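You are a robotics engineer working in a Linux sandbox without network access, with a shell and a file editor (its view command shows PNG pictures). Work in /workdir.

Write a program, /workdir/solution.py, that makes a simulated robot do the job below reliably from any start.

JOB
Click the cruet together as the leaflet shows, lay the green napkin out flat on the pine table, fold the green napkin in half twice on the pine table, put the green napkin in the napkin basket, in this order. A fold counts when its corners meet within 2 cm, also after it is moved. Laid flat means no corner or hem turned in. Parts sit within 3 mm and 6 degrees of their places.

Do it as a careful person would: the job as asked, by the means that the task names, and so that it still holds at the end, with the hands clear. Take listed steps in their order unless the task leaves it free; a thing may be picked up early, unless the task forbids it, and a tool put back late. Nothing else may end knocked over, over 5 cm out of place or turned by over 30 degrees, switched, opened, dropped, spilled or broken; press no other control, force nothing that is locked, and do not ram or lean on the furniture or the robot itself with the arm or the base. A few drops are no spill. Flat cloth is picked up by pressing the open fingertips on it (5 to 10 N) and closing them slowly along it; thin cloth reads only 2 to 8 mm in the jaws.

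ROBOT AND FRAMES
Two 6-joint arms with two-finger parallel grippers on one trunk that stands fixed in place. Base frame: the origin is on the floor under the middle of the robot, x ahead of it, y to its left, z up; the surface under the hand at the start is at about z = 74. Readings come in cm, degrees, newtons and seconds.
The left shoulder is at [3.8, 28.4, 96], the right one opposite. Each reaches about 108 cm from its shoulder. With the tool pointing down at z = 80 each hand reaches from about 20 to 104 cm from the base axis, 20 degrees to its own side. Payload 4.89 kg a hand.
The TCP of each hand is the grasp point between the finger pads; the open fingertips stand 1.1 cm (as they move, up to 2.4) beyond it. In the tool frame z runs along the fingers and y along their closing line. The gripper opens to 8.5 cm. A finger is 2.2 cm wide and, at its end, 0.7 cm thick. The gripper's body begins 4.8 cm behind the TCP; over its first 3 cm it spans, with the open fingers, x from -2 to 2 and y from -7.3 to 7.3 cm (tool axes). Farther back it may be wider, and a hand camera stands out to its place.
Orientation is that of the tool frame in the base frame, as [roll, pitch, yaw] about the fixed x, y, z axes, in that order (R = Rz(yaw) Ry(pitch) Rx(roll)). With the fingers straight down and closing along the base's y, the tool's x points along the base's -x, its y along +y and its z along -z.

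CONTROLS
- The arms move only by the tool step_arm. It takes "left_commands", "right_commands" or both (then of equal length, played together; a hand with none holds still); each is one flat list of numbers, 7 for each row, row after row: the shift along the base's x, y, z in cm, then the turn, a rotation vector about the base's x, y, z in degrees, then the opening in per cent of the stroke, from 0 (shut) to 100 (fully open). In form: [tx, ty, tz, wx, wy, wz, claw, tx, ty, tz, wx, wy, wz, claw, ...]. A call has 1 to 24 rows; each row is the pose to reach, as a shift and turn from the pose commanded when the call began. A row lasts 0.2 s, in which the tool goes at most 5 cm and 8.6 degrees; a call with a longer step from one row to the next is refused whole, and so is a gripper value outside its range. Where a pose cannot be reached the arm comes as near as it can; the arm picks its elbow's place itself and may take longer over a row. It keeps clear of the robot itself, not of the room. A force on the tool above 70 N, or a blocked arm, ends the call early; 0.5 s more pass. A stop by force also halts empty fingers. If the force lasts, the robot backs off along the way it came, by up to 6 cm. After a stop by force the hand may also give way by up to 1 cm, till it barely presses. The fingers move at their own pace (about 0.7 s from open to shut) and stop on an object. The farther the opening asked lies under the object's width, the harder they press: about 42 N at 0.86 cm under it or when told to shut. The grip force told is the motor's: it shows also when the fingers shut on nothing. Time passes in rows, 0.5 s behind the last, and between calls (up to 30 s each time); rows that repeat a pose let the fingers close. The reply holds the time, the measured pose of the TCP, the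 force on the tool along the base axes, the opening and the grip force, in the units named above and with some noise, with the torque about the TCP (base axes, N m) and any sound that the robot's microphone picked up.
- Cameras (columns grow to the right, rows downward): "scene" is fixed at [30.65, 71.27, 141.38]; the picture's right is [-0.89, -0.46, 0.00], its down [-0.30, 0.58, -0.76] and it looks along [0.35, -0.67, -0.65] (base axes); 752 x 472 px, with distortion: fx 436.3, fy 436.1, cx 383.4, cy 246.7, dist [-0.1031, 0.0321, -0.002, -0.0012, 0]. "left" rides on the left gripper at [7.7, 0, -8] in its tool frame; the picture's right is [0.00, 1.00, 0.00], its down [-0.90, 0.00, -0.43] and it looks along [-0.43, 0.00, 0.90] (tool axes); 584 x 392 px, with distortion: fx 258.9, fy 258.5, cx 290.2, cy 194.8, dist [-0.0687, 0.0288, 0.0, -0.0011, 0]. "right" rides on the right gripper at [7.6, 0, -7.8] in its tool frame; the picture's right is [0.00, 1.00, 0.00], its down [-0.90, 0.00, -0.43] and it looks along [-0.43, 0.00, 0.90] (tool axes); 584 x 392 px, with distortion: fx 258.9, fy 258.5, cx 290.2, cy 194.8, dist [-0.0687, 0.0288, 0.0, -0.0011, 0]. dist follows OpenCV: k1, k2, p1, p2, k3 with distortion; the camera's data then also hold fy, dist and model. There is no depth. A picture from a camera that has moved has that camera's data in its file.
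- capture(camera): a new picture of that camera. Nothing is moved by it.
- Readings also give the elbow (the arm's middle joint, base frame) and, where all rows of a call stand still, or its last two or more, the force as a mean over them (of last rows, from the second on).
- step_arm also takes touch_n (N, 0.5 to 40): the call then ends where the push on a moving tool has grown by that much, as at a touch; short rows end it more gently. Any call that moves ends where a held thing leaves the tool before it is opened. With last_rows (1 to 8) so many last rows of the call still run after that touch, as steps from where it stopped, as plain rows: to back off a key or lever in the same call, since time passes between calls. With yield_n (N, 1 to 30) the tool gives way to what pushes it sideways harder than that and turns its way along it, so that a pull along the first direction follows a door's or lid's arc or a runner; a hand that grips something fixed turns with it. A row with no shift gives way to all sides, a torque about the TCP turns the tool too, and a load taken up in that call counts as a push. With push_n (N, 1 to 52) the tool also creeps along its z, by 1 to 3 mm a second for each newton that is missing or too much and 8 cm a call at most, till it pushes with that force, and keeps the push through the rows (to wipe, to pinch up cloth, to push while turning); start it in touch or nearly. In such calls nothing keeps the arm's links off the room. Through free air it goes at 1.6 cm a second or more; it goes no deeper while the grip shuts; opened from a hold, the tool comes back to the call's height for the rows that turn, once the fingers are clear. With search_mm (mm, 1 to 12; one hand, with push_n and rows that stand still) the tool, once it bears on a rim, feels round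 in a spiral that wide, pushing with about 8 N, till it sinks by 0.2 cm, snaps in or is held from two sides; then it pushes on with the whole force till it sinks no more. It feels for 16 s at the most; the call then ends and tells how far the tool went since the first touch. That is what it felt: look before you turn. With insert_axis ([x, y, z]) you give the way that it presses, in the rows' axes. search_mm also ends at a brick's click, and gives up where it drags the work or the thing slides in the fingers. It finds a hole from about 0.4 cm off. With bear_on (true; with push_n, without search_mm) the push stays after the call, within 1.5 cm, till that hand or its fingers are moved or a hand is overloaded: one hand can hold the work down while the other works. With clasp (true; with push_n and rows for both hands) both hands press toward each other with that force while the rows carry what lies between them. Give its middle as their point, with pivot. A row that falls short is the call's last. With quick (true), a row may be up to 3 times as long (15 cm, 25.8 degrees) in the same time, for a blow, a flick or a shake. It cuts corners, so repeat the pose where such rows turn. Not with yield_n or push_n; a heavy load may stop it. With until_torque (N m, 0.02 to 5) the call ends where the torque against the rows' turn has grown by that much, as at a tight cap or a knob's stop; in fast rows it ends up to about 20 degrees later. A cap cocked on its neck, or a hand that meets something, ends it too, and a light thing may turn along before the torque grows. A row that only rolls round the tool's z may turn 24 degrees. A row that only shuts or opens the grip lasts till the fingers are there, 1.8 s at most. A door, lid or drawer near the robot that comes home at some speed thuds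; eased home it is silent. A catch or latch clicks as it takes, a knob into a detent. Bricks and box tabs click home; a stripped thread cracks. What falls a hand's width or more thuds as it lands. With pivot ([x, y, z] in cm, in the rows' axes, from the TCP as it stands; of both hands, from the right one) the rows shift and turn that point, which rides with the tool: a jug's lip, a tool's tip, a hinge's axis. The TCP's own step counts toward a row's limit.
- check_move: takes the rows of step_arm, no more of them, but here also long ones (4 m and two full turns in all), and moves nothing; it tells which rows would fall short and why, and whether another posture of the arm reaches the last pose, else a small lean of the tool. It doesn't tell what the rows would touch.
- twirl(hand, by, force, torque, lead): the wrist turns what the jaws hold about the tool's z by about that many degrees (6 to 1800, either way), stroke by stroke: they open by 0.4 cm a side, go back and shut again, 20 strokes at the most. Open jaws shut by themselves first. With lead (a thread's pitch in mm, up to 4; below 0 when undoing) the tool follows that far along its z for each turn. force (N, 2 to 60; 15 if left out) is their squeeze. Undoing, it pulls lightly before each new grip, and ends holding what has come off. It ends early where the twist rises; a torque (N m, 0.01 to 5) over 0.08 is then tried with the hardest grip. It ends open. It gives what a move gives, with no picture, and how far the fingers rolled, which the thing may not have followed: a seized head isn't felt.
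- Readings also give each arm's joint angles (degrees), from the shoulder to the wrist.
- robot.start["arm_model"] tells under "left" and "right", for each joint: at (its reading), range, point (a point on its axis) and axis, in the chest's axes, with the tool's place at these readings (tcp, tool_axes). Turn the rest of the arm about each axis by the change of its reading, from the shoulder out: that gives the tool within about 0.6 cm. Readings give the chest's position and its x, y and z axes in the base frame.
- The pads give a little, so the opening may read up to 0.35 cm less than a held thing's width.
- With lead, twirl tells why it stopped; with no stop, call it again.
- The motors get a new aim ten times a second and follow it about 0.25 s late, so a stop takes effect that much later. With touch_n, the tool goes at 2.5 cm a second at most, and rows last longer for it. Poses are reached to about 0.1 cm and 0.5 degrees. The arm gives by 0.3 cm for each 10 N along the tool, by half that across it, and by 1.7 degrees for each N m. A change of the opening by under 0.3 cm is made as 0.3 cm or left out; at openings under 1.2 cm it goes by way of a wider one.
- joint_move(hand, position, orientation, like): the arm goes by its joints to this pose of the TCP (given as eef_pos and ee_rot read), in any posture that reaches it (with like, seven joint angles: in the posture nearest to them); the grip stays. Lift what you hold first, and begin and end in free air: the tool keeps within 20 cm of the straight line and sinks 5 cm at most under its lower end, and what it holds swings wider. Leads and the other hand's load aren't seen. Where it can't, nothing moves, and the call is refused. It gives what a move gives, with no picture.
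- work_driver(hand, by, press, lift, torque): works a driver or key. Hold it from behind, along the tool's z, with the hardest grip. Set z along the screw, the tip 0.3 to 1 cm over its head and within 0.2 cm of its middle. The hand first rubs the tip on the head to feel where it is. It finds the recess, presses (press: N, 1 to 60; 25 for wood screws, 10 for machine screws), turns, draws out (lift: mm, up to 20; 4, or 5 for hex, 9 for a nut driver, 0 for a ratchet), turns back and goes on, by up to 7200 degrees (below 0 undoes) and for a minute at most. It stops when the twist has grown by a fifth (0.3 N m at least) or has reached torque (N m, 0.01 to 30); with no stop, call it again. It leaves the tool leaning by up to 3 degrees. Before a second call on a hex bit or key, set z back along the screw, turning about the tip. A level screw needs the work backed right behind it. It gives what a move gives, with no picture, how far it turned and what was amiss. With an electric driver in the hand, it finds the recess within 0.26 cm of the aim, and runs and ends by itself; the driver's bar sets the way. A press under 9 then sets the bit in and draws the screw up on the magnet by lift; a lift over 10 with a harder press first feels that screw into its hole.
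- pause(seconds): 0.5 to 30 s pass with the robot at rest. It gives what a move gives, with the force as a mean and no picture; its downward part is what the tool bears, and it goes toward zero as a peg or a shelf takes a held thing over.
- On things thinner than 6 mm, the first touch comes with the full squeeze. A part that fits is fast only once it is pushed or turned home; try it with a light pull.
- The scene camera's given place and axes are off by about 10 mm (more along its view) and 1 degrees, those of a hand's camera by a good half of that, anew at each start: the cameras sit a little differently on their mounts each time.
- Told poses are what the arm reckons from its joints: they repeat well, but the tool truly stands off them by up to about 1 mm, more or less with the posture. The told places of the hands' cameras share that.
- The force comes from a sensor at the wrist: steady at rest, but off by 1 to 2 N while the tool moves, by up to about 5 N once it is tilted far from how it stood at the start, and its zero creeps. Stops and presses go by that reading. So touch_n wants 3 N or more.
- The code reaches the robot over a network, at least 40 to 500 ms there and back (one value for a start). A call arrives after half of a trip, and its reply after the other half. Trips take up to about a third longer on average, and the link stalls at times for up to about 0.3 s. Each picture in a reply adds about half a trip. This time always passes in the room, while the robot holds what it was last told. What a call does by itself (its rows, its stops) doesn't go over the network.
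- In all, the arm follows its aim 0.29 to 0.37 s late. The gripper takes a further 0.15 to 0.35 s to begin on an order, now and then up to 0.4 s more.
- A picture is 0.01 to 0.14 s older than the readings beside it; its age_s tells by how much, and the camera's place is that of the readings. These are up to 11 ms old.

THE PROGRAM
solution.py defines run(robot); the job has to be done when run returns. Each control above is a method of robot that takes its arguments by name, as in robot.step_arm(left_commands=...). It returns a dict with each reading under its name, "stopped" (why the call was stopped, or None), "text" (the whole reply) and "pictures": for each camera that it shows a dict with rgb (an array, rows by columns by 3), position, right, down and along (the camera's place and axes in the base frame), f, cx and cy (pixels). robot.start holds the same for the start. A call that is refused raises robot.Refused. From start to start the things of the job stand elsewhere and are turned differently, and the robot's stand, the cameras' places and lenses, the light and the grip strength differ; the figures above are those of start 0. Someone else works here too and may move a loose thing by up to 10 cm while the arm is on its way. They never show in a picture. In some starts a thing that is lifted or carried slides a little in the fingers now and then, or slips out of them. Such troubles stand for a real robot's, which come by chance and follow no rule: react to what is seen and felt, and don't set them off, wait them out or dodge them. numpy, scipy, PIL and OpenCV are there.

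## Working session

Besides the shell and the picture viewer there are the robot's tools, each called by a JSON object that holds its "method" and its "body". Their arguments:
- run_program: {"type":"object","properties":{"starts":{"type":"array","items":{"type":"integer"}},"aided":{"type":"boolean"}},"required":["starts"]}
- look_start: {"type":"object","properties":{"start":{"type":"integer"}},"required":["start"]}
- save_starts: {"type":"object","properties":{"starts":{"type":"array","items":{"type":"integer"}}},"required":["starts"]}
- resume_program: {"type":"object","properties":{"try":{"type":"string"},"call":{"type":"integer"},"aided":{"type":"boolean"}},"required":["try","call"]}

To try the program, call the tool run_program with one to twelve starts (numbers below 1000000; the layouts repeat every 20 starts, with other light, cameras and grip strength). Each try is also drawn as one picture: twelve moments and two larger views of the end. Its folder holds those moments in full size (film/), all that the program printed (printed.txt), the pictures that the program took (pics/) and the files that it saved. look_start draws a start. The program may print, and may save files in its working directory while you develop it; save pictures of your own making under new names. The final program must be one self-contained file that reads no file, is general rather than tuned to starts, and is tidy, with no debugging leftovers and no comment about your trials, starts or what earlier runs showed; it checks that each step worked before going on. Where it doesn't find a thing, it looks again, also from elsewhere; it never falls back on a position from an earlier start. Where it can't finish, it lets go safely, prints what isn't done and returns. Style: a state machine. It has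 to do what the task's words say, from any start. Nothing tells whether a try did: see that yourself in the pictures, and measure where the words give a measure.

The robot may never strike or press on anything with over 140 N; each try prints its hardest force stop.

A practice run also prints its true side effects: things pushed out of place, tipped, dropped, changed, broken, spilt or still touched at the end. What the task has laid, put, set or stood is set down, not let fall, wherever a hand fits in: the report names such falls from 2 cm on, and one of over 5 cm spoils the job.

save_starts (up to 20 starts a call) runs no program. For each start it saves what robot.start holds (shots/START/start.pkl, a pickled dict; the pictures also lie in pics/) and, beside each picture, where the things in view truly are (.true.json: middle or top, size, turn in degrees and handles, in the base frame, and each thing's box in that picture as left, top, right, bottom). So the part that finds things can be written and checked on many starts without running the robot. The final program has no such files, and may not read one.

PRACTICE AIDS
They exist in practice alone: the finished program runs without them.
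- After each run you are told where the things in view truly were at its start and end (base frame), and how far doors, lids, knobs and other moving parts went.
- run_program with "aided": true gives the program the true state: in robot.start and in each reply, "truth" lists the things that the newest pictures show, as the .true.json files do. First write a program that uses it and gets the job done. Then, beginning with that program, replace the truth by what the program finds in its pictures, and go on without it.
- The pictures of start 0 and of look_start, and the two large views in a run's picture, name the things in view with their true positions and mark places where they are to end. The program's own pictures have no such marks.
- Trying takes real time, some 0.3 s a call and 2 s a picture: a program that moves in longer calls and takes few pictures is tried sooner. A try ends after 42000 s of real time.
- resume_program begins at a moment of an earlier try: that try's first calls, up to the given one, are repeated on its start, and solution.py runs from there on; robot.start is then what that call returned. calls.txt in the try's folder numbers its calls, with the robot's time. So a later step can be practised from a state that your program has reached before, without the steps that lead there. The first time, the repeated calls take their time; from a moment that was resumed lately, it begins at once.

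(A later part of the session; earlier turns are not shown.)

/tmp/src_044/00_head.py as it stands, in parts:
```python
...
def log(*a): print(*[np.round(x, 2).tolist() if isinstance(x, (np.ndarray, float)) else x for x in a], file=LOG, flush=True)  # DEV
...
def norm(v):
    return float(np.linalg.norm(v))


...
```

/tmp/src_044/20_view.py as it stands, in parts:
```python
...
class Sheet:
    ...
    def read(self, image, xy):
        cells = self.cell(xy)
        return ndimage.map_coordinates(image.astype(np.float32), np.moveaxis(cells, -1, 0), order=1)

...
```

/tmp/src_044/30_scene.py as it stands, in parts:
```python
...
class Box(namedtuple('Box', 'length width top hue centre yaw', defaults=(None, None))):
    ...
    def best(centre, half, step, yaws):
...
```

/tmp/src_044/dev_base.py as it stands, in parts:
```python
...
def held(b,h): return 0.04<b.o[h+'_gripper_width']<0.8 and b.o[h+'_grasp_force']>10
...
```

View /workdir/v/a.png

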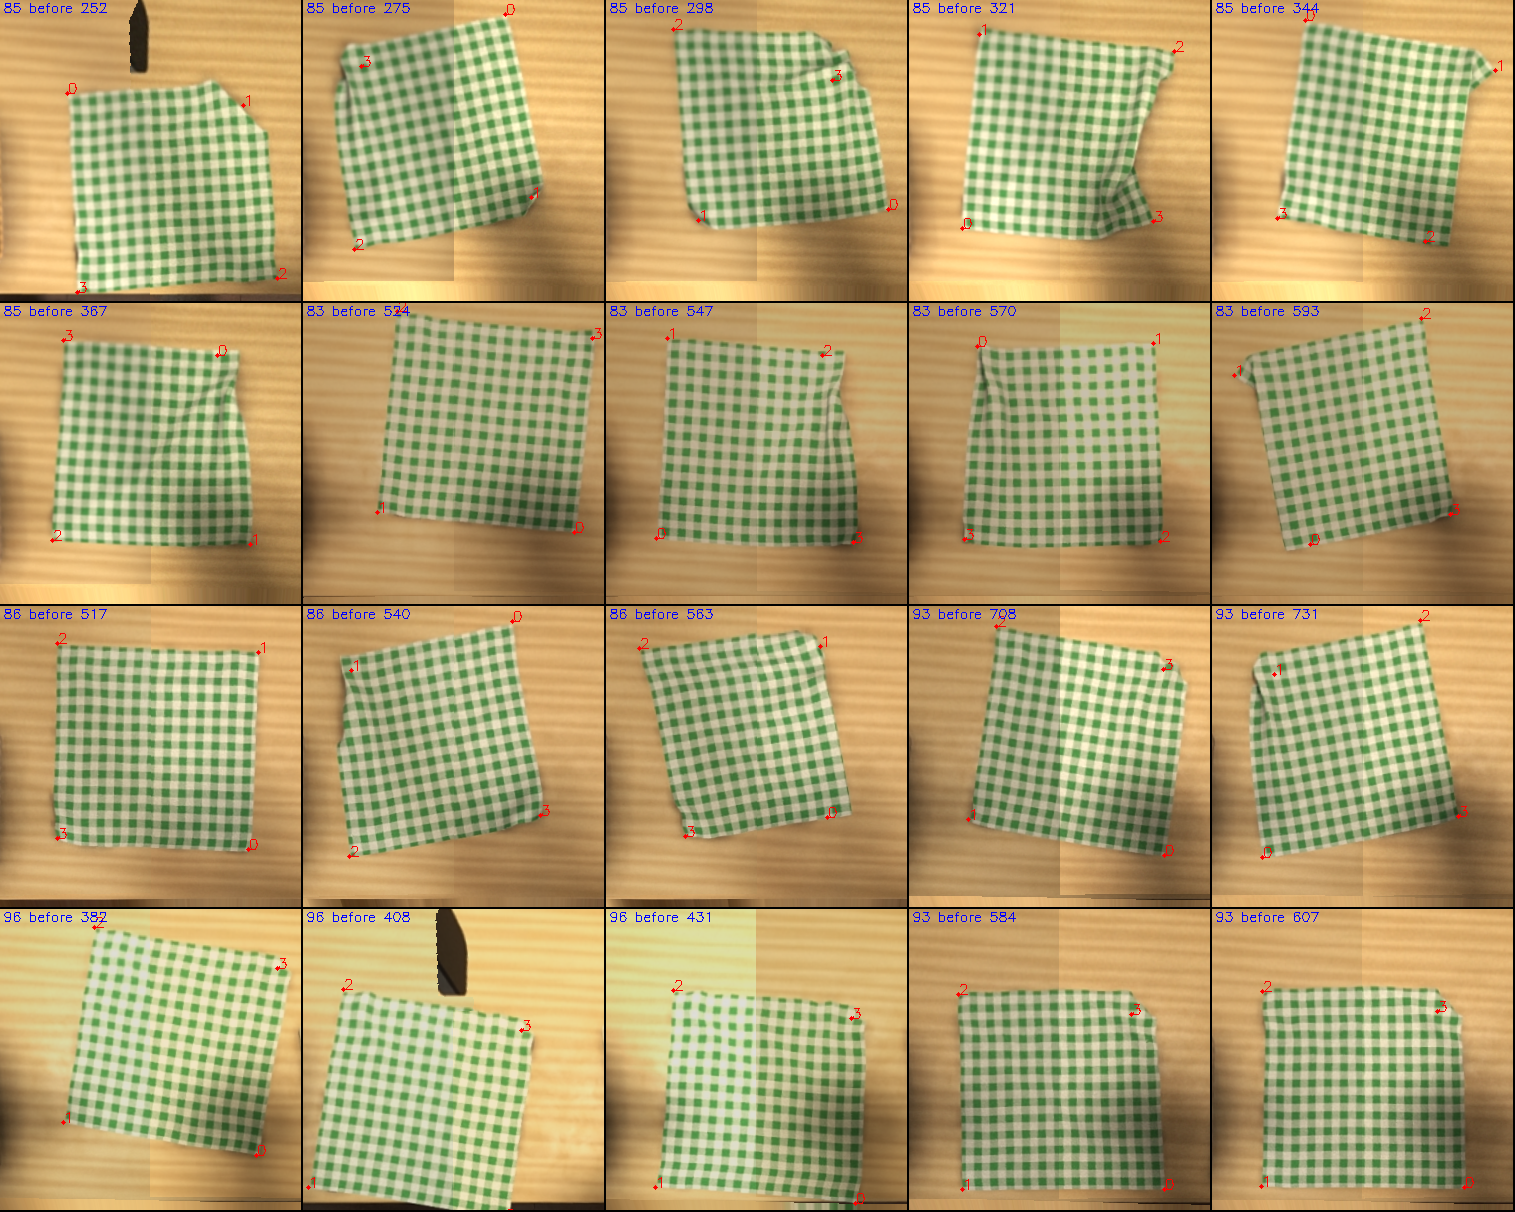

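```bash
cd /workdir && cat > tools/corn.py <<'EOF'
import sys,re,ast,glob,numpy as np
from collections import defaultdict
def dev(c):
    c=np.array(c); z=c[:,0]+1j*c[:,1]; best=None
    for sg in (1,-1):
        ideal=29.3/np.sqrt(2)*np.exp(sg*0.5j*np.pi*np.arange(4))
        for i in range(4):
            for j in range(i+1,4):
                r=(z[i]-z[j])/(ideal[i]-ideal[j]); r/=abs(r); t=(z[i]+z[j])/2-r*(ideal[i]+ideal[j])/2
                d=np.abs(z-(r*ideal+t)); s=np.minimum(d,2.5).sum()
                if best is None or s<best[0]: best=(s,d)
    return best[1]
T=defaultdict(list); W=defaultdict(list)
for f in [f for p in sys.argv[1:] for f in sorted(glob.glob(f'/workdir/runs/{p}_start*/log.txt'))]:
    L=open(f).read().split('\n'); before=None; g=None
    for i,l in enumerate(L):
        if l.startswith('NAP'): c=ast.literal_eval(l[l.index('[['):l.index(']]')+2]); op=float(l.split('open')[1].split()[0])
        if l.startswith('STATE'): st=l.split()
        if l.startswith('GRIPS'): g=np.array(ast.literal_eval(l.split(None,4)[4])); b=before; held=None; n=st[3]
        if l.startswith('NAP held'): held=np.array(c)
        if l.startswith('TRAIL'): g=None
        if l.startswith('NAP seen'):
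            if g is not None and held is not None and b[1]>.8:
                line=g[0,:2]-g[1,:2]; turn=(np.degrees(np.arctan2(line[1],line[0]))-90+180)%360-180
                bc=np.array(b[0]); H=[int(np.argmin(np.linalg.norm(bc[:,:2]-p[:2],axis=1))) for p in g]
                sense=1 if held[H,0].mean()>18 else -1; typ=('side' if abs(turn)>45 else 'str',sense)
                d0,d1=dev(bc),dev(c)
                for k in range(4): T[typ,'held' if k in H else 'free','bad' if d0[k]>1.4 else 'ok'].append(round(float(d1[k]),1))
                W[typ].append((f.split('/')[3][9:],n,int(turn),[round(float(d1[k]),1) for k in H],[round(float(d0[k]),1) for k in H]))
            g=None; before=(c,op)
for k in sorted(T): v=np.array(T[k]); print(k,len(v),'bad after: %d%%'%(100*(v>1.4).mean()),'>3: %d%%'%(100*(v>3).mean()))
if len(sys.argv)==2:
  for k in W: print(k); print(*[f'{a}:{n} t{t} {b0}->{b1}' for a,n,t,b1,b0 in W[k]],sep='; ')
EOF
python3 tools/corn.py 044; python3 tools/corn.py 042 044
```

```text
(('side', -1), 'free', 'bad') 1 bad after: 100% >3: 100%
(('side', -1), 'free', 'ok') 1 bad after: 0% >3: 0%
(('side', -1), 'held', 'ok') 2 bad after: 0% >3: 0%
(('side', 1), 'free', 'bad') 39 bad after: 17% >3: 12%
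(('side', 1), 'free', 'ok') 47 bad after: 6% >3: 4%
(('side', 1), 'held', 'bad') 11 bad after: 63% >3: 63%
(('side', 1), 'held', 'ok') 75 bad after: 25% >3: 18%
(('str', -1), 'free', 'bad') 23 bad after: 91% >3: 78%
(('str', -1), 'free', 'ok') 19 bad after: 0% >3: 0%
(('str', -1), 'held', 'ok') 42 bad after: 4% >3: 4%
(('str', 1), 'free', 'bad') 4 bad after: 75% >3: 50%
(('str', 1), 'free', 'ok') 10 bad after: 0% >3: 0%
(('str', 1), 'held', 'bad') 1 bad after: 100% >3: 100%
(('str', 1), 'held', 'ok') 13 bad after: 7% >3: 7%
('side', 1)
83:271 t86 [2.4, 0.1]->[0.1, 0.4]; 83:426 t-88 [1.1, 0.3]->[0.1, 3.0]; 83:449 t-80 [3.0, 0.1]->[7.6, 0.1]; 83:495 t-95 [0.0, 0.5]->[0.3, 0.9]; 83:524 t84 [0.1, 0.3]->[0.1, 6.5]; 83:547 t87 [0.1, 0.1]->[3.5, 0.1]; 83:570 t-87 [0.1, 0.1]->[57.9, 0.1]; 83:593 t-80 [0.1, 0.1]->[0.2, 0.1]; 84:341 t89 [0.4, 0.0]->[0.2, 0.1]; 84:448 t-79 [0.6, 0.2]->[0.0, 0.3]; 84:607 t92 [0.1, 0.1]->[0.0, 0.4]; 85:252 t93 [0.0, 0.5]->[34.5, 0.2]; 85:275 t94 [0.2, 34.5]->[0.2, 11.6]; 85:298 t94 [1.7, 0.2]->[0.3, 0.3]; 85:321 t84 [0.8, 0.3]->[0.0, 3.3]; 85:344 t82 [0.0, 0.0]->[0.1, 6.7]; 85:367 t86 [0.1, 0.1]->[0.0, 0.7]; 86:336 t100 [2.3, 0.0]->[0.1, 0.7]; 86:448 t92 [0.9, 0.3]->[3.1, 0.2]; 86:471 t-81 [0.2, 1.0]->[0.3, 0.2]; 86:517 t-92 [0.1, 0.3]->[5.6, 0.2]; 86:540 t92 [0.2, 5.6]->[0.5, 7.3]; 88:283 t89 [0.2, 0.3]->[0.2, 0.5]; 92:243 t92 [0.3, 0.1]->[0.5, 6.7]; 92:266 t90 [0.7, 0.5]->[0.0, 0.7]; 92:396 t86 [0.4, 0.1]->[1.5, 1.0]; 92:419 t90 [0.2, 1.5]->[0.2, 5.8]; 92:442 t84 [0.4, 0.2]->[2.3, 0.2]; 92:465 t-91 [0.2, 1.7]->[0.1, 0.6]; 93:302 t-95 [0.1, 0.6]->[0.0, 0.0]; 93:456 t-80 [0.2, 0.2]->[0.0, 0.5]; 93:538 t-88 [37.7, 0.2]->[13.0, 0.0]; 93:662 t90 [36.1, 0.2]->[3.9, 1.0]; 93:685 t-94 [1.0, 0.0]->[0.1, 4.8]; 93:708 t81 [0.7, 0.1]->[7.7, 0.1]; 93:731 t-78 [0.1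, 0.2]->[0.2, 6.9]; 93:754 t82 [0.5, 0.2]->[8.0, 0.5]; 95:470 t-95 [10.1, 0.9]->[49.8, 0.2]; 95:593 t-91 [1.0, 0.1]->[2.1, 0.0]; 95:622 t-86 [0.0, 0.0]->[2.7, 0.0]; 95:651 t-87 [0.0, 0.0]->[0.9, 3.1]; 98:278 t91 [0.6, 0.2]->[0.3, 0.0]; 98:347 t-84 [1.1, 0.0]->[0.8, 1.0]
('str', 1)
83:472 t3 [7.6, 0.1]->[5.3, 0.0]; 84:584 t-1 [0.1, 0.1]->[0.1, 3.3]; 86:287 t0 [0.2, 0.7]->[0.2, 0.2]; 86:494 t2 [0.3, 0.2]->[0.1, 0.1]; 86:655 t-4 [0.5, 0.5]->[0.0, 0.0]; 98:301 t0 [0.3, 0.0]->[0.1, 0.7]; 98:324 t3 [0.1, 0.7]->[0.0, 1.1]
('str', -1)
84:266 t1 [0.0, 0.6]->[0.4, 0.0]; 84:292 t5 [0.4, 0.0]->[0.2, 0.0]; 84:318 t2 [0.2, 0.0]->[0.4, 0.0]; 92:370 t0 [0.3, 0.3]->[0.4, 0.1]; 93:584 t0 [0.7, 0.1]->[0.9, 0.1]; 93:607 t0 [0.9, 0.1]->[0.8, 0.0]; 93:630 t0 [0.8, 0.0]->[36.1, 0.2]; 95:447 t6 [0.8, 0.8]->[0.9, 0.9]; 95:686 t-8 [0.0, 0.0]->[4.4, 0.0]; 96:382 t-9 [0.4, 0.2]->[0.2, 0.1]; 96:408 t-3 [0.2, 0.1]->[0.0, 0.0]; 96:431 t-4 [0.0, 0.0]->[0.5, 0.0]; 96:454 t0 [0.5, 0.0]->[0.7, 0.0]; 96:477 t0 [0.7, 0.0]->[1.1, 0.0]; 96:500 t0 [1.1, 0.0]->[0.9, 0.0]; 96:523 t0 [0.9, 0.0]->[0.7, 0.0]; 96:546 t0 [0.7, 0.0]->[0.5, 0.1]; 96:572 t5 [0.5, 0.1]->[0.6, 0.0]; 96:595 t3 [0.6, 0.0]->[0.7, 0.0]; 96:618 t0 [0.7, 0.0]->[0.7, 0.0]; 96:641 t0 [0.7, 0.0]->[0.9, 0.0]
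('side', -1)
93:561 t78 [1.2, 0.0]->[0.7, 0.1]
(('side', -1), 'free', 'bad') 2 bad after: 100% >3: 100%
(('side', -1), 'free', 'ok') 2 bad after: 0% >3: 0%
(('side', -1), 'held', 'ok') 4 bad after: 0% >3: 0%
(('side', 1), 'free', 'bad') 44 bad after: 15% >3: 11%
(('side', 1), 'free', 'ok') 50 bad after: 6% >3: 4%
(('side', 1), 'held', 'bad') 12 bad after: 58% >3: 58%
(('side', 1), 'held', 'ok') 82 bad after: 24% >3: 17%
(('str', -1), 'free', 'bad') 23 bad after: 91% >3: 78%
(('str', -1), 'free', 'ok') 19 bad after: 0% >3: 0%
(('str', -1), 'held', 'ok') 42 bad after: 4% >3: 4%
(('str', 1), 'free', 'bad') 4 bad after: 75% >3: 50%
(('str', 1), 'free', 'ok') 10 bad after: 0% >3: 0%
(('str', 1), 'held', 'bad') 1 bad after: 100% >3: 100%
(('str', 1), 'held', 'ok') 13 bad after: 7% >3: 7%
```

```bash
cd /workdir && sed -n '/STATE fold_once 573.9/,/STATE check_flat/p' runs/044_start86/log.txt | grep -v "pic\|^box" | cut -c1-210 | head -24; echo; sed -n '/STATE fold_once 691.2/,/NAP gathered/p' runs/044_start86/log.txt | grep -v "pic\|^box" | cut -c1-230; echo;  sed -n '/STATE fold_once 523.5/,/NAP gathered/p' runs/044_start92/log.txt | grep -v "pic\|^box" | cut -c1-210; grep -n -B2 -A1 "force" runs/044_start84/log.txt | cut -c1-260
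```

```text
STATE fold_once 573.9 310
#311 t=579.4 l [63.35, 14.48, 88.07] F[-0.1, 0.2, -0.2] w5.21 g0.0 r [63.06, -25.54, 88.09] F[-0.6, -0.4, -0.7] w5.23 g0.1   
#312 t=581.2 l [63.27, 7.49, 85.08] F[0.2, 0.9, -0.1] w5.21 g0.0 r [63.16, -18.5, 85.04] F[-0.2, -0.7, -0.8] w5.23 g0.0   
SIGHT left -14.8 14.55 29.35 -0.12 [21.91, 13.08]
SIGHT right -14.75 14.8 29.55 0.03 [21.59, -12.92]
#315 t=586.5 l [63.42, 7.48, 76.86] F[0.0, 0.2, -0.1] w5.21 g0.0 r [63.16, -18.51, 76.91] F[-1.1, -0.5, 0.0] w5.23 g0.1 touch_n  
#316 t=588.1 l [63.48, 7.47, 76.26] F[0.0, 0.7, 4.8] w5.23 g0.7 r [63.15, -18.52, 76.16] F[-0.4, -0.2, 1.7] w5.23 g0.4 push_n  
#317 t=593.8 l [63.5, 7.48, 76.57] F[0.7, 0.0, 7.7] w0.6 g0.1 r [63.21, -18.51, 76.5] F[-0.4, 0.8, 5.9] w0.65 g3.9 push_n  
STAGE1 {'left': (0.6, 0.1), 'right': (0.65, 3.9)}
#318 t=599.7 l [63.53, 7.49, 76.52] F[1.8, 0.2, 6.9] w0.0 g23.7 r [63.21, -18.51, 76.5] F[-0.4, 1.0, 5.9] w0.65 g4.4   
#319 t=601.9 l [63.38, 7.52, 77.15] F[0.3, 0.0, -0.5] w0.0 g23.1 r [63.12, -18.46, 77.12] F[-0.1, -0.1, -0.1] w0.19 g31.0   
PINCH {'left': 0.0, 'right': 0.19} [23.1, 31.0] 
#320 t=605.6 l [63.44, 7.5, 84.82] F[0.3, 0.4, -0.5] w6.36 g0.1   
SIGHT left -12.3 16.65 28.95 2.18 [19.73, 13.09]
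#322 t=610.4 l [61.26, 7.5, 76.6] F[-0.1, 0.2, 0.0] w6.36 g0.1 touch_n  
#323 t=611.9 l [61.33, 7.51, 75.98] F[-0.1, 0.8, 4.8] w6.41 g1.7 push_n  
#324 t=617.0 l [61.43, 7.46, 76.55] F[1.3, 1.0, 5.5] w0.53 g0.5 push_n  
STAGE1 {'left': (0.53, 0.5)}
#325 t=618.5 l [61.35, 7.46, 76.51] F[0.2, -0.1, 5.2] w0.0 g23.2   
#326 t=620.0 l [61.22, 7.5, 77.13] F[0.1, 0.6, -0.5] w0.0 g24.2   
PINCH {'left': 0.0} [24.2] 
#327 t=623.8 l [61.23, 7.51, 84.48] F[0.0, 0.2, -0.9] w7.49 g0.2   
SIGHT left -11.95 13.9 25.85 0.98 [18.76, 13.1]
#329 t=626.2 l [61.23, 7.51, 84.47] F[0.0, 0.5, -0.6] w7.49 g0.0 r [63.1, -18.48, 77.14] F[-0.1, -0.2, -0.8] w1.99 g0.0   

STATE fold_once 691.2 359
#360 t=696.2 l [62.91, 14.44, 88.06] F[-0.2, 0.4, -0.2] w5.21 g0.0 r [64.46, -25.59, 88.07] F[0.3, 0.3, -0.4] w5.23 g0.1   
#361 t=697.9 l [63.17, 7.47, 85.08] F[0.2, 0.7, -0.3] w5.21 g0.0 r [64.1, -18.57, 85.07] F[-0.1, -0.7, 0.1] w5.23 g0.0   
SIGHT left -15.15 14.35 29.5 -0.4 [22.05, 13.1]
SIGHT right -14.4 14.7 29.1 0.15 [22.47, -12.94]
#364 t=703.2 l [63.6, 7.5, 76.9] F[0.8, 0.4, -0.1] w5.21 g0.0 r [63.99, -18.59, 76.86] F[0.2, -0.2, 0.3] w5.23 g0.1 touch_n  
#365 t=704.8 l [63.61, 7.49, 76.27] F[-0.2, 0.7, 4.0] w5.21 g0.3 r [64.04, -18.57, 76.15] F[0.1, -0.2, 2.1] w5.23 g0.1 push_n  
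#366 t=711.2 l [63.59, 7.48, 76.53] F[-0.7, -0.1, 7.8] w0.53 g0.1 r [64.03, -18.55, 76.48] F[-0.5, -0.3, 6.4] w0.55 g1.9 push_n  
STAGE1 {'left': (0.53, 0.1), 'right': (0.55, 1.9)}
#367 t=713.0 l [63.63, 7.49, 76.51] F[1.7, 0.2, 7.1] w0.0 g23.5 r [64.07, -18.54, 76.46] F[-0.4, -1.3, 8.2] w0.19 g30.7   
#368 t=714.5 l [63.55, 7.54, 77.15] F[0.3, 0.4, -0.6] w0.0 g23.6 r [64.0, -18.58, 77.08] F[0.0, -0.7, -0.9] w0.19 g30.2   
PINCH {'left': 0.0, 'right': 0.19} [23.6, 30.2] 
#369 t=718.2 l [63.58, 7.44, 84.78] F[0.4, -0.1, -0.7] w6.36 g0.1   
SIGHT left -12.3 16.3 28.6 2.0 [20.06, 13.03]
#371 t=723.0 l [61.56, 7.35, 76.54] F[0.2, 0.1, -0.5] w6.31 g0.1 touch_n  
#372 t=724.5 l [61.66, 7.3, 75.96] F[0.4, 1.0, 5.8] w6.41 g1.6 push_n  
#373 t=728.0 l [61.75, 7.22, 76.55] F[0.5, 0.9, 0.2] w2.83 g0.0 push_n stopped in row 6 (left hand): the held thing left the tool; the commanded p 
STAGE1 {'left': (2.83, 0.0)}
#374 t=729.7 l [61.76, 7.24, 76.59] F[0.4, 0.3, 0.8] w0.19 g31.2   
#375 t=731.2 l [61.74, 7.25, 77.36] F[0.2, 0.4, -0.6] w0.19 g30.9   
PINCH {'left': 0.19} [30.9] 
NAP gathered [[10.8, -17.0, 0.1], [6.1, 12.0, 0.1], [30.6, 16.5, 0.1], [35.3, -12.7, 0.1]] top 2.5 open 0.88 d [24.9, 24.9, 29.3, 29.6, 38.2, 38.9] lane [41.5, -5.65]

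STATE fold_once 523.5 289
#290 t=528.6 l [63.2, 12.71, 88.09] F[-0.2, -0.8, -0.7] w5.21 g0.1 r [63.61, -27.48, 88.05] F[0.3, -0.2, -0.6] w5.25 g0.0   
#291 t=530.3 l [63.32, 5.72, 85.06] F[-0.6, -0.4, -0.5] w5.21 g0.0 r [63.57, -20.46, 85.05] F[-0.2, -0.2, -0.4] w5.25 g0.1   
SIGHT left -14.9 14.7 29.6 -0.1 [21.78, 12.65]
SIGHT right -14.55 14.9 29.45 0.18 [21.79, -13.58]
#294 t=535.7 l [63.37, 5.69, 76.85] F[-0.3, -0.3, -0.4] w5.21 g0.1 r [63.46, -20.43, 76.88] F[-0.1, -0.2, 0.4] w5.25 g0.1 touch_n  
#295 t=537.1 l [63.42, 5.71, 76.1] F[-0.9, -0.1, 2.9] w5.21 g0.3 r [63.43, -20.46, 76.2] F[-0.6, -0.5, 3.9] w5.25 g0.3 push_n  
#296 t=540.0 l [63.43, 5.69, 76.46] F[-1.1, -2.0, 7.2] w0.43 g2.1 r [63.38, -20.43, 76.56] F[-1.5, -0.3, 6.4] w0.49 g1.9 push_n  
STAGE1 {'left': (0.43, 2.1), 'right': (0.49, 1.9)}
#297 t=541.5 l [63.48, 5.67, 76.45] F[-1.0, -0.4, 8.3] w0.2 g40.4 r [63.42, -20.42, 76.55] F[-0.8, -0.5, 5.7] w0.2 g41.0   
#298 t=543.0 l [63.46, 5.69, 76.96] F[-0.1, -0.5, -0.7] w0.2 g41.0 r [63.42, -20.41, 77.18] F[0.0, 0.0, 0.3] w0.2 g40.9   
PINCH {'left': 0.2, 'right': 0.2} [41.0, 40.9] 
NAP gathered [[34.8, 14.6, 0.1], [34.4, -15.0, 0.1], [9.6, -14.9, 0.1], [9.8, 14.0, 0.1]] top 2.5 open 0.88 d [24.8, 25.0, 28.9, 29.6, 38.0, 38.8] lane [41.62, -6.89]
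69-#48 t=82.2 r [69.48, -63.2, 78.19] F[0.3, -0.2, -2.6] w3.99 g38.2   
70-#49 t=84.4 r [52.02, -63.18, 78.16] F[0.1, 0.0, -2.5] w3.99 g37.7   
71:#50 t=85.9 r [52.02, -63.15, 77.6] F[0.1, -0.1, -2.3] w3.99 g38.1 touch_n stopped in row 1 (right hand): the force on the tool changed by as much as  
72-#51 t=87.5 r [52.02, -63.14, 77.6] F[-0.2, -0.1, 0.7] w5.45 g0.1   
--
114-#76 t=128.3 r [49.35, -64.78, 81.83] F[0.4, 0.6, 0.3] w3.0 g38.7   
115-#77 t=129.6 r [49.38, -64.91, 81.69] F[0.1, 0.0, 0.3] w3.0 g38.5   
116:#78 t=131.8 r [49.44, -64.89, 80.24] F[0.2, 0.1, 0.7] w3.0 g38.6 touch_n stopped in row 8 (right hand): the force on the tool changed by as much as  
117-#79 t=133.9 r [49.45, -64.89, 80.24] F[-1.7, 0.7, 10.7] w3.0 g39.3 push_n  
--
144-#98 t=163.1 r [54.68, -61.44, 81.78] F[0.3, 0.3, 0.5] w3.0 g38.9   
145-#99 t=164.4 r [54.66, -61.46, 81.67] F[0.0, 0.6, 0.3] w3.0 g38.6   
146:#100 t=166.7 r [54.72, -61.46, 80.16] F[0.0, 0.0, 1.1] w3.0 g39.0 touch_n stopped in row 8 (right hand): the force on the tool changed by as much as  
147-#101 t=168.7 r [54.72, -61.46, 80.15] F[-1.7, 1.2, 10.0] w3.0 g38.8 push_n  
--
174-#120 t=198.3 r [49.4, -64.9, 83.3] F[0.2, 0.4, 0.5] w3.46 g39.1   
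175-#121 t=199.6 r [49.51, -64.87, 83.28] F[-0.4, 0.5, 0.8] w3.46 g39.0   
176:#122 t=201.6 r [49.49, -64.87, 82.03] F[0.2, -0.1, 2.3] w3.46 g38.9 touch_n stopped in row 7 (right hand): the force on the tool changed by as much as  
177-#123 t=203.7 r [49.51, -64.91, 81.98] F[-3.0, 1.2, 18.2] w3.46 g38.4 push_n  
--
180-#126 t=208.1 r [49.49, -64.89, 83.7] F[-0.3, 0.1, -0.1] w4.36 g0.0   
181-#127 t=210.2 r [49.5, -64.91, 84.24] F[0.3, 0.5, -0.3] w0.0 g31.7   
182:#128 t=212.0 r [49.58, -64.87, 83.21] F[-0.6, 0.6, 2.2] w0.0 g29.2 touch_n stopped in row 6 (right hand): the force on the tool changed by as much as  
183-#129 t=214.5 r [49.59, -64.92, 83.05] F[-3.5, 1.6, 27.5] w0.0 g29.2 push_n  ['heard: snap']
--
222-#153 t=254.7 r [54.66, -61.4, 83.65] F[0.0, 0.3, -0.2] w3.46 g38.8   
223-#154 t=256.1 r [54.67, -61.41, 83.28] F[0.0, 0.2, 0.2] w3.46 g39.6   
224:#155 t=258.2 r [54.69, -61.41, 82.03] F[0.2, 0.4, 1.9] w3.46 g39.1 touch_n stopped in row 7 (right hand): the force on the tool changed by as much as  
225-#156 t=260.2 r [54.76, -61.45, 81.97] F[-1.4, 1.8, 16.6] w3.46 g39.0 push_n  
--
228-#159 t=264.7 r [54.67, -61.34, 83.7] F[0.2, 0.5, -0.3] w4.39 g0.1   
229-#160 t=266.7 r [54.71, -61.39, 84.14] F[-0.5, 0.5, 0.0] w0.0 g31.0   
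230:#161 t=268.6 r [54.7, -61.38, 83.2] F[-0.3, 0.6, 1.8] w0.0 g29.2 touch_n stopped in row 6 (right hand): the force on the tool changed by as much as  
231-#162 t=271.0 r [54.75, -61.45, 83.05] F[-4.0, 2.8, 27.1] w0.0 g28.6 push_n  ['heard: snap']
--
256-#179 t=302.1 r [49.07, -58.67, 81.56] F[0.1, 0.1, 0.3] w3.0 g38.3   
257-#180 t=303.4 r [49.07, -58.67, 81.57] F[0.0, 0.4, 0.4] w3.0 g38.7   
258:#181 t=305.7 r [49.11, -58.69, 79.96] F[0.3, -0.3, 1.7] w3.0 g39.0 touch_n stopped in row 8 (right hand): the force on the tool changed by as much as  
259-#182 t=307.8 r [49.1, -58.7, 79.96] F[-2.1, 1.0, 11.3] w3.0 g39.1 push_n  
--
286-#201 t=337.7 r [51.04, -61.62, 89.48] F[-0.4, 0.2, 0.6] w2.21 g39.4   
287-#202 t=339.0 r [51.04, -61.62, 89.49] F[-0.6, 0.6, 0.6] w2.21 g38.9   
288:#203 t=341.6 r [51.12, -61.62, 87.33] F[0.1, 0.3, 0.9] w2.21 g38.9 touch_n stopped in row 10 (right hand): the force on the tool changed by as much as 
289-#204 t=343.6 r [51.14, -61.67, 87.23] F[-3.1, 2.5, 17.2] w2.21 g38.8 push_n  ['heard: snap']
--
328-#229 t=392.2 l [49.69, -3.43, 109.35] F[-0.6, -0.8, -0.6] w0.2 g39.1 r [49.64, -18.05, 109.44] F[-0.1, 0.9, -0.1] w0.23 g38.6   
329-#230 t=394.1 l [49.7, -3.46, 109.4] F[0.1, -0.9, -0.6] w0.2 g39.0 r [49.62, -18.02, 109.42] F[-0.6, 1.8, 0.0] w0.23 g38.5   
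330:#231 t=395.6 l [49.66, -2.97, 109.37] F[-0.1, -3.1, -0.1] w0.2 g38.5 r [49.63, -18.48, 109.41] F[-1.1, 2.9, 0.6] w0.26 g38.9 touch_n stopped in row 4 (left hand): the force on the tool changed by as much as w 
331-STRETCH 15.13 3.0
--
362-#252 t=442.6 l [49.64, -2.4, 109.36] F[-0.3, -0.3, -0.5] w0.2 g38.8 r [49.57, -18.99, 109.34] F[-0.5, 0.7, 0.2] w0.2 g39.1   
363-#253 t=444.3 l [49.62, -2.4, 109.4] F[-0.3, -0.3, -0.3] w0.2 g38.6 r [49.57, -18.96, 109.33] F[0.3, 0.6, -0.1] w0.2 g39.1   
364:#254 t=445.6 l [49.62, -2.15, 109.38] F[-0.4, -2.1, -0.1] w0.2 g39.1 r [49.66, -19.17, 109.33] F[-0.4, 2.3, 0.2] w0.2 g39.2 touch_n stopped in row 3 (left hand): the force on the tool changed by as much as w 
365-STRETCH 16.6 2.2
--
396-#275 t=488.9 l [49.61, -1.97, 109.4] F[-0.4, -0.4, -0.9] w0.2 g39.2 r [49.61, -19.58, 109.08] F[-0.4, 0.8, -0.4] w0.2 g39.7   
397-#276 t=490.4 l [49.61, -1.97, 109.4] F[-0.6, -0.5, -0.8] w0.2 g38.7 r [49.6, -19.56, 109.12] F[-0.6, 0.5, -0.3] w0.2 g38.5   
398:#277 t=492.0 l [49.62, -1.27, 109.35] F[-0.2, -2.7, -0.1] w0.2 g39.1 r [49.62, -20.2, 109.11] F[-0.9, 2.4, -0.2] w0.2 g39.2 touch_n stopped in row 5 (left hand): the force on the tool changed by as much as w 
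399-STRETCH 18.48 2.55
--
434-#301 t=539.9 l [49.63, -0.9, 109.37] F[-0.3, -0.2, -0.2] w0.2 g39.2 r [49.6, -19.26, 109.32] F[-0.9, 0.8, -0.4] w0.2 g38.4   
435-#302 t=541.3 l [49.6, -0.9, 109.42] F[-0.4, -0.4, -0.4] w0.2 g38.3 r [49.59, -19.25, 109.32] F[-0.6, 0.4, 0.0] w0.2 g38.4   
436:#303 t=542.8 l [49.57, -0.62, 109.45] F[-0.2, -2.3, -0.5] w0.2 g38.4 r [49.59, -19.54, 109.32] F[-0.2, 2.7, -0.2] w0.2 g39.1 touch_n stopped in row 4 (left hand): the force on the tool changed by as much as w 
437-STRETCH 18.47 2.5
--
465-#322 t=577.4 l [34.19, 0.98, 76.96] F[-0.3, -0.2, -0.1] w4.65 g0.1 r [35.28, -21.53, 76.97] F[0.1, 0.8, 0.0] w4.59 g0.1 touch_n  
466-#323 t=578.8 l [34.17, 0.98, 76.29] F[-0.2, -0.2, 1.1] w4.65 g0.3 r [35.25, -21.54, 76.36] F[-0.2, 1.1, -0.1] w4.59 g0.1 push_n  
467:#324 t=582.3 l [34.33, -1.07, 76.54] F[-0.7, -0.4, 3.4] w0.33 g0.4 r [35.24, -19.44, 76.59] F[-0.2, 0.8, 0.8] w0.43 g0.2 push_n stopped in row 7 (right hand): the force on the tool passed its limit at 74 
468-STAGE1 {'left': (0.33, 0.4), 'right': (0.43, 0.2)}
--
472-#327 t=588.8 l [49.58, -0.59, 109.35] F[-0.4, -0.3, -0.7] w0.2 g38.9 r [49.67, -18.99, 109.32] F[-0.8, 0.7, -0.7] w0.2 g38.8   
473-#328 t=590.2 l [49.59, -0.59, 109.34] F[-0.7, 0.0, -0.7] w0.2 g38.4 r [49.65, -19.0, 109.29] F[-0.2, 1.0, -0.5] w0.2 g38.9   
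474:#329 t=591.6 l [49.59, -0.35, 109.35] F[-0.4, -2.6, -0.2] w0.2 g38.7 r [49.64, -19.3, 109.28] F[-0.1, 2.7, -0.1] w0.2 g38.5 touch_n stopped in row 4 (left hand): the force on the tool changed by as much as w 
475-STRETCH 18.49 2.65
--
507-#350 t=637.1 l [49.57, -1.46, 109.33] F[-0.7, -1.0, 0.0] w0.2 g39.0 r [49.65, -19.04, 109.39] F[0.0, 1.8, -0.6] w0.2 g38.8   
508-#351 t=638.6 l [49.58, -1.47, 109.32] F[-0.6, -1.4, -0.3] w0.2 g38.8 r [49.66, -19.0, 109.39] F[-0.1, 1.8, -0.5] w0.2 g39.1   
509:#352 t=639.9 l [49.57, -1.3, 109.34] F[-0.7, -2.7, -0.2] w0.2 g38.2 r [49.68, -19.15, 109.37] F[-0.1, 2.8, -0.2] w0.2 g38.5 touch_n stopped in row 3 (left hand): the force on the tool changed by as much as w 
510-STRETCH 17.38 2.75
--
600-#408 t=762.3 l [49.67, -2.07, 109.42] F[0.2, 0.2, -0.7] w0.17 g38.9 r [49.58, -17.34, 109.32] F[-0.4, 0.3, 0.0] w0.2 g38.9   
601-#409 t=764.4 l [49.67, -2.08, 109.41] F[-0.3, -0.3, -0.5] w0.17 g38.7 r [49.59, -17.33, 109.31] F[-0.3, 0.4, -0.8] w0.2 g38.2   
602:#410 t=767.7 l [49.71, 1.0, 109.44] F[0.0, -3.0, -0.6] w0.17 g38.8 r [49.63, -20.36, 109.27] F[-0.7, 2.2, 0.1] w0.2 g38.9 touch_n stopped in row 13 (left hand): the force on the tool changed by as much as  
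603-STRETCH 20.96 2.6
--
634-#431 t=815.1 l [49.61, -1.44, 109.43] F[-0.2, -0.3, -0.5] w0.2 g39.3 r [49.67, -18.03, 109.11] F[-1.2, 0.3, -0.8] w0.2 g38.9   
635-#432 t=816.6 l [49.65, -1.46, 109.43] F[-0.4, -0.7, -0.7] w0.2 g38.7 r [49.69, -18.02, 109.11] F[-0.6, 0.0, -0.2] w0.2 g38.6   
636:#433 t=818.1 l [49.66, -1.01, 109.41] F[-0.4, -2.5, -0.3] w0.2 g38.4 r [49.65, -18.46, 109.12] F[-0.5, 2.0, 0.1] w0.2 g38.6 touch_n stopped in row 4 (right hand): the force on the tool changed by as much as  
637-STRETCH 17.03 2.25
--
671-#457 t=865.7 l [49.66, -1.28, 109.35] F[0.0, -1.0, -0.2] w0.2 g39.1 r [49.56, -19.21, 109.4] F[-0.9, 0.3, -0.6] w0.17 g38.9   
672-#458 t=867.2 l [49.65, -1.3, 109.36] F[0.0, -0.6, -0.5] w0.2 g39.0 r [49.55, -19.21, 109.4] F[-1.0, -0.1, -0.8] w0.17 g38.8   
673:#459 t=868.8 l [49.59, -0.66, 109.39] F[-0.5, -2.3, -0.2] w0.2 g38.8 r [49.59, -19.79, 109.4] F[-1.0, 1.7, -0.2] w0.17 g38.5 touch_n stopped in row 5 (right hand): the force on the tool changed by as much as  
674-STRETCH 18.73 2.0
--
764-#515 t=992.7 l [49.64, -1.27, 109.39] F[-0.5, -0.3, -0.7] w0.43 g38.9 r [49.66, -18.04, 109.4] F[-0.1, 0.4, -0.1] w0.33 g12.0   
765-#516 t=994.7 l [49.64, -1.26, 109.38] F[-0.4, -0.3, -0.2] w0.43 g38.8 r [49.65, -18.04, 109.38] F[-0.6, -0.3, -0.8] w0.33 g11.9   
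766:#517 t=997.6 l [49.66, 1.09, 109.38] F[-0.6, -1.9, 0.0] w0.43 g38.7 r [49.67, -20.46, 109.34] F[-0.6, 1.8, -0.4] w0.33 g12.0 touch_n stopped in row 11 (right hand): the force on the tool changed by as much as 
767-STRETCH 21.17 1.85
--
806-#544 t=1053.1 l [49.63, -2.55, 109.38] F[0.2, -0.2, -0.6] w0.2 g38.1 r [49.63, -16.84, 109.37] F[-0.5, 0.0, -0.4] w0.2 g38.8   
807-#545 t=1054.8 l [49.61, -2.53, 109.39] F[-0.2, -0.1, -0.4] w0.2 g38.8 r [49.63, -16.85, 109.36] F[-0.8, 0.0, -0.5] w0.2 g38.8   
808:#546 t=1057.5 l [49.57, -0.34, 109.38] F[-0.8, -1.9, 0.0] w0.2 g38.9 r [49.66, -19.13, 109.35] F[-0.7, 2.2, 0.0] w0.2 g38.8 touch_n stopped in row 10 (right hand): the force on the tool changed by as much as 
809-STRETCH 18.39 2.05
--
836-#565 t=1093.8 l [53.9, -20.05, 77.1] F[-0.6, -0.9, 0.4] w4.65 g0.1 r [35.15, -17.9, 77.16] F[-1.1, 0.8, 0.2] w4.59 g0.0 touch_n  
837-#566 t=1095.2 l [53.84, -20.21, 76.38] F[-0.6, -0.5, 2.3] w4.65 g0.1 r [35.12, -17.77, 76.57] F[-1.1, 0.3, 0.0] w4.59 g0.0 push_n  
838:#567 t=1097.3 l [52.29, -20.12, 76.69] F[-1.5, -1.0, 3.1] w0.23 g4.7 r [36.62, -18.12, 76.69] F[-0.8, 1.0, 0.6] w0.43 g0.4 push_n stopped in row 7 (right hand): the force on the tool passed its limit at 86 
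839-STAGE1 {'left': (0.23, 4.7), 'right': (0.43, 0.4)}
--
843-#570 t=1107.5 l [49.66, -2.1, 109.4] F[0.1, -0.4, 0.0] w0.2 g38.5 r [49.58, -18.11, 109.2] F[-1.1, 0.6, -0.3] w0.2 g38.7   
844-#571 t=1108.9 l [49.65, -2.13, 109.39] F[0.1, -0.6, -0.7] w0.2 g39.2 r [49.58, -18.11, 109.21] F[-1.0, 0.5, -0.3] w0.2 g38.9   
845:#572 t=1110.5 l [49.63, -1.66, 109.39] F[-0.6, -2.5, -0.2] w0.2 g38.9 r [49.64, -18.65, 109.23] F[-1.0, 1.9, -0.8] w0.2 g39.0 touch_n stopped in row 4 (right hand): the force on the tool changed by as much as  
846-STRETCH 16.57 2.2
--
877-#593 t=1153.8 l [49.56, -1.19, 109.37] F[0.3, -0.3, -0.4] w0.2 g38.8 r [49.57, -19.1, 109.39] F[-0.5, 0.2, -0.6] w0.2 g38.7   
878-#594 t=1155.4 l [49.59, -1.19, 109.37] F[0.3, -0.7, -0.4] w0.2 g38.6 r [49.59, -19.08, 109.39] F[-0.8, -0.3, -0.7] w0.2 g38.8   
879:#595 t=1157.0 l [49.58, -0.67, 109.4] F[-0.2, -2.3, -0.3] w0.2 g38.4 r [49.59, -19.6, 109.39] F[-1.0, 2.0, -0.6] w0.2 g38.7 touch_n stopped in row 4 (right hand): the force on the tool changed by as much as  
880-STRETCH 18.52 2.15
--
911-#616 t=1208.6 l [49.6, -0.87, 109.36] F[-0.2, -0.4, -0.5] w0.2 g38.8 r [49.67, -18.6, 109.35] F[-0.3, 0.1, -0.5] w0.2 g38.5   
912-#617 t=1210.0 l [49.61, -0.87, 109.36] F[-0.3, -0.3, -0.1] w0.2 g38.8 r [49.67, -18.57, 109.38] F[-0.3, 0.4, -0.8] w0.2 g39.2   
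913:#618 t=1211.5 l [49.62, -0.41, 109.41] F[-0.3, -1.3, 0.1] w0.2 g38.9 r [49.64, -19.07, 109.36] F[-0.9, 1.3, -1.0] w0.2 g38.9 touch_n stopped in row 4 (left hand): the force on the tool changed by as much as w 
914-STRETCH 18.33 1.3
--
1039-#698 t=1389.7 l [49.58, -2.95, 109.14] F[0.5, -11.0, -0.4] w0.23 g14.1 r [49.43, -16.46, 109.07] F[-1.4, 10.6, -1.2] w0.2 g38.6   
1040-#699 t=1391.2 l [49.52, -2.95, 109.15] F[0.2, -10.3, -0.1] w0.23 g14.6 r [49.45, -16.46, 109.14] F[-1.2, 10.4, -1.5] w0.2 g38.3   
1041:#700 t=1392.4 l [49.5, -3.04, 109.1] F[0.5, -4.8, 0.1] w0.23 g14.8 r [49.43, -16.41, 109.15] F[-1.6, 4.3, -1.4] w0.2 g39.2 touch_n stopped in row 3 (left hand): the force on the tool changed by as much as w 
1042-STRETCH 12.9 4.55
```

```bash
cd /workdir && grep -E "^ *(316|317|365)\b" runs/044_start86/calls.txt | cut -c1-400; grep -l TQ runs/*/log.txt | head; f=$(grep -l TQ runs/*/log.txt | head -1); grep -E "TQ|MOVED" $f | head -24 | cut -c1-190
```

```text
316 593.8 s step_arm
317 599.7 s step_arm
365 711.2 s step_arm
runs/026_start3/log.txt
runs/028_start3/log.txt
  TQ free ('l', [0.02, 0.02, 0.0], [-179.9, 5.8, 90.4]) ('r', [0.16, -0.23, -0.01], [179.8, 5.9, -89.8])
  TQ pressed ('l', [0.1, 0.22, -0.01], [-179.7, 5.7, 90.4]) ('r', [-0.05, -0.14, 0.0], [-179.9, 5.8, -89.7])
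  TQ 4.4 ('l', [0.05, 0.37, 0.01], [-179.9, 5.8, 90.3]) ('r', [0.02, -0.17, -0.01], [180.0, 5.8, -89.7])
  MOVED [[-0.5, 0.1], [0.6, 0.0], [0.6, -0.1], [-0.5, -0.2]]
  TQ 3.2 ('l', [0.1, 0.31, -0.01], [-179.8, 5.8, 90.4]) ('r', [-0.05, -0.24, -0.03], [-179.6, 6.0, -89.7])
  MOVED [[-0.7, 0.1], [1.1, -0.1], [1.1, -0.3], [-1.2, 0.1]]
  TQ 2.0 ('l', [0.03, 0.24, -0.01], [-179.9, 6.2, 90.4]) ('r', [0.04, -0.3, -0.03], [-179.6, 6.2, -89.6])
  MOVED [[-0.4, -0.7], [1.6, -0.2], [1.7, -0.4], [-1.6, -0.3]]
  TQ 0.55 ('l', [0.07, 0.19, 0.01], [-179.9, 5.8, 90.5]) ('r', [0.05, -0.03, -0.02], [-179.8, 5.9, -89.6])
  MOVED [[0.1, -2.1], [2.2, 0.1], [2.4, -0.1], [-2.1, -0.5]]
  MOVED [[0.5, -2.9], [2.6, 1.0], [3.0, 1.0], [-1.8, -1.0]]
```

```bash
cd /workdir && cat > /tmp/m.py <<'EOF'
import glob,re,ast,numpy as np
tot=0
for f in sorted(glob.glob('/workdir/runs/04[24]_start*/log.txt')):
    L=open(f).read().split('\n'); st=None; out=[]; n=0
    for i,l in enumerate(L):
        if l.startswith('STATE'): st=l.split()[1]
        if l.startswith('STAGE1'):
            p=next(x for x in L[i:] if x.startswith('PINCH')); d=ast.literal_eval(p[6:p.index('}')+1])
            for h,w in d.items():
                n+=1
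                if w<.11:
                    m=re.search(h[0]+r' \[(.*?)\] F\[(.*?)\]',L[i-1]); m0=re.search(h[0]+r' \[(.*?)\] F\[(.*?)\]',L[i-2])
                    out.append(f"{st[:4]} {h[0]} {np.round(eval(m[1]),1).tolist()} F{m0[2].split(',')[2]},{m[2].split(',')[2]}")
    if n: print(f.split('/')[3],n,out)
EOF
python3 /tmp/m.py
```

```text
042_start60 8 []
042_start64 22 ['lay_ l [33.6, 0.2, 76.6] F 0.9, 5.9', 'fold r [53.8, -23.6, 76.5] F 0.7, 4.7', 'fold r [53.6, -23.6, 76.5] F 1.6, 4.7', 'lay_ l [70.2, -5.4, 76.6] F 1.4, 7.1']
042_start67 9 ['lay_ r [54.3, -3.8, 76.7] F 1.5, 7.7']
042_start76 9 ['lay_ l [65.5, -7.2, 76.6] F 2.0, 8.6']
042_start78 16 []
044_start83 35 ['lay_ r [49.6, -11.7, 76.7] F 0.8, 7.4', 'lay_ r [54.2, -12.3, 76.7] F 1.2, 8.4']
044_start84 42 ['lay_ r [63.5, -17.4, 76.6] F 4.0, 7.2']
044_start85 18 []
044_start86 42 ['fold l [63.5, 7.5, 76.6] F 4.8, 7.7', 'fold l [61.4, 7.5, 76.6] F 4.8, 5.5', 'fold l [63.6, 7.5, 76.5] F 4.0, 7.8', 'lay_ r [59.4, -12.4, 76.7] F 3.3, 8.5']
044_start88 10 []
044_start91 6 []
044_start92 27 []
044_start93 50 ['lay_ l [65.8, 0.5, 76.6] F 1.2, 9.4', 'lay_ l [44.9, 1.0, 76.5] F 0.9, 6.7']
044_start95 53 ['lay_ r [74.4, -3.8, 76.6] F 1.8, 6.0', 'lay_ r [54.7, -13.2, 76.6] F 1.0, 8.9', 'lay_ r [51.0, -15.5, 76.6] F 1.1, 6.7', 'shak r [39.3, -5.8, 76.6] F 1.2, 5.9', 'lay_ r [58.8, -13.1, 76.6] F 1.4, 8.4', 'lay_ r [48.8, -15.9, 76.6] F 1.3, 5.1', 'lay_ r [55.9, -12.7, 76.6] F 1.1, 8.0', 'lay_ r [56.6, -12.5, 76.6] F 1.5, 8.5', 'lay_ r [50.4, -19.6, 76.7] F 1.3, 5.6', 'lay_ l [69.4, -16.6, 76.8] F 6.7, 6.6', 'lay_ r [51.1, -18.4, 76.5] F 1.1, 5.4', 'lay_ l [69.8, -18.8, 76.8] F 6.1, 6.2', 'lay_ r [51.5, -20.0, 76.6] F 1.7, 6.8', 'lay_ r [52.6, -19.8, 76.6] F 1.4, 4.7', 'lay_ r [47.4, -17.0, 76.5] F 1.6, 6.9']
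044_start96 39 []
044_start97 6 []
044_start98 18 ['lay_ r [74.6, 5.3, 76.6] F 1.3, 5.5']
```

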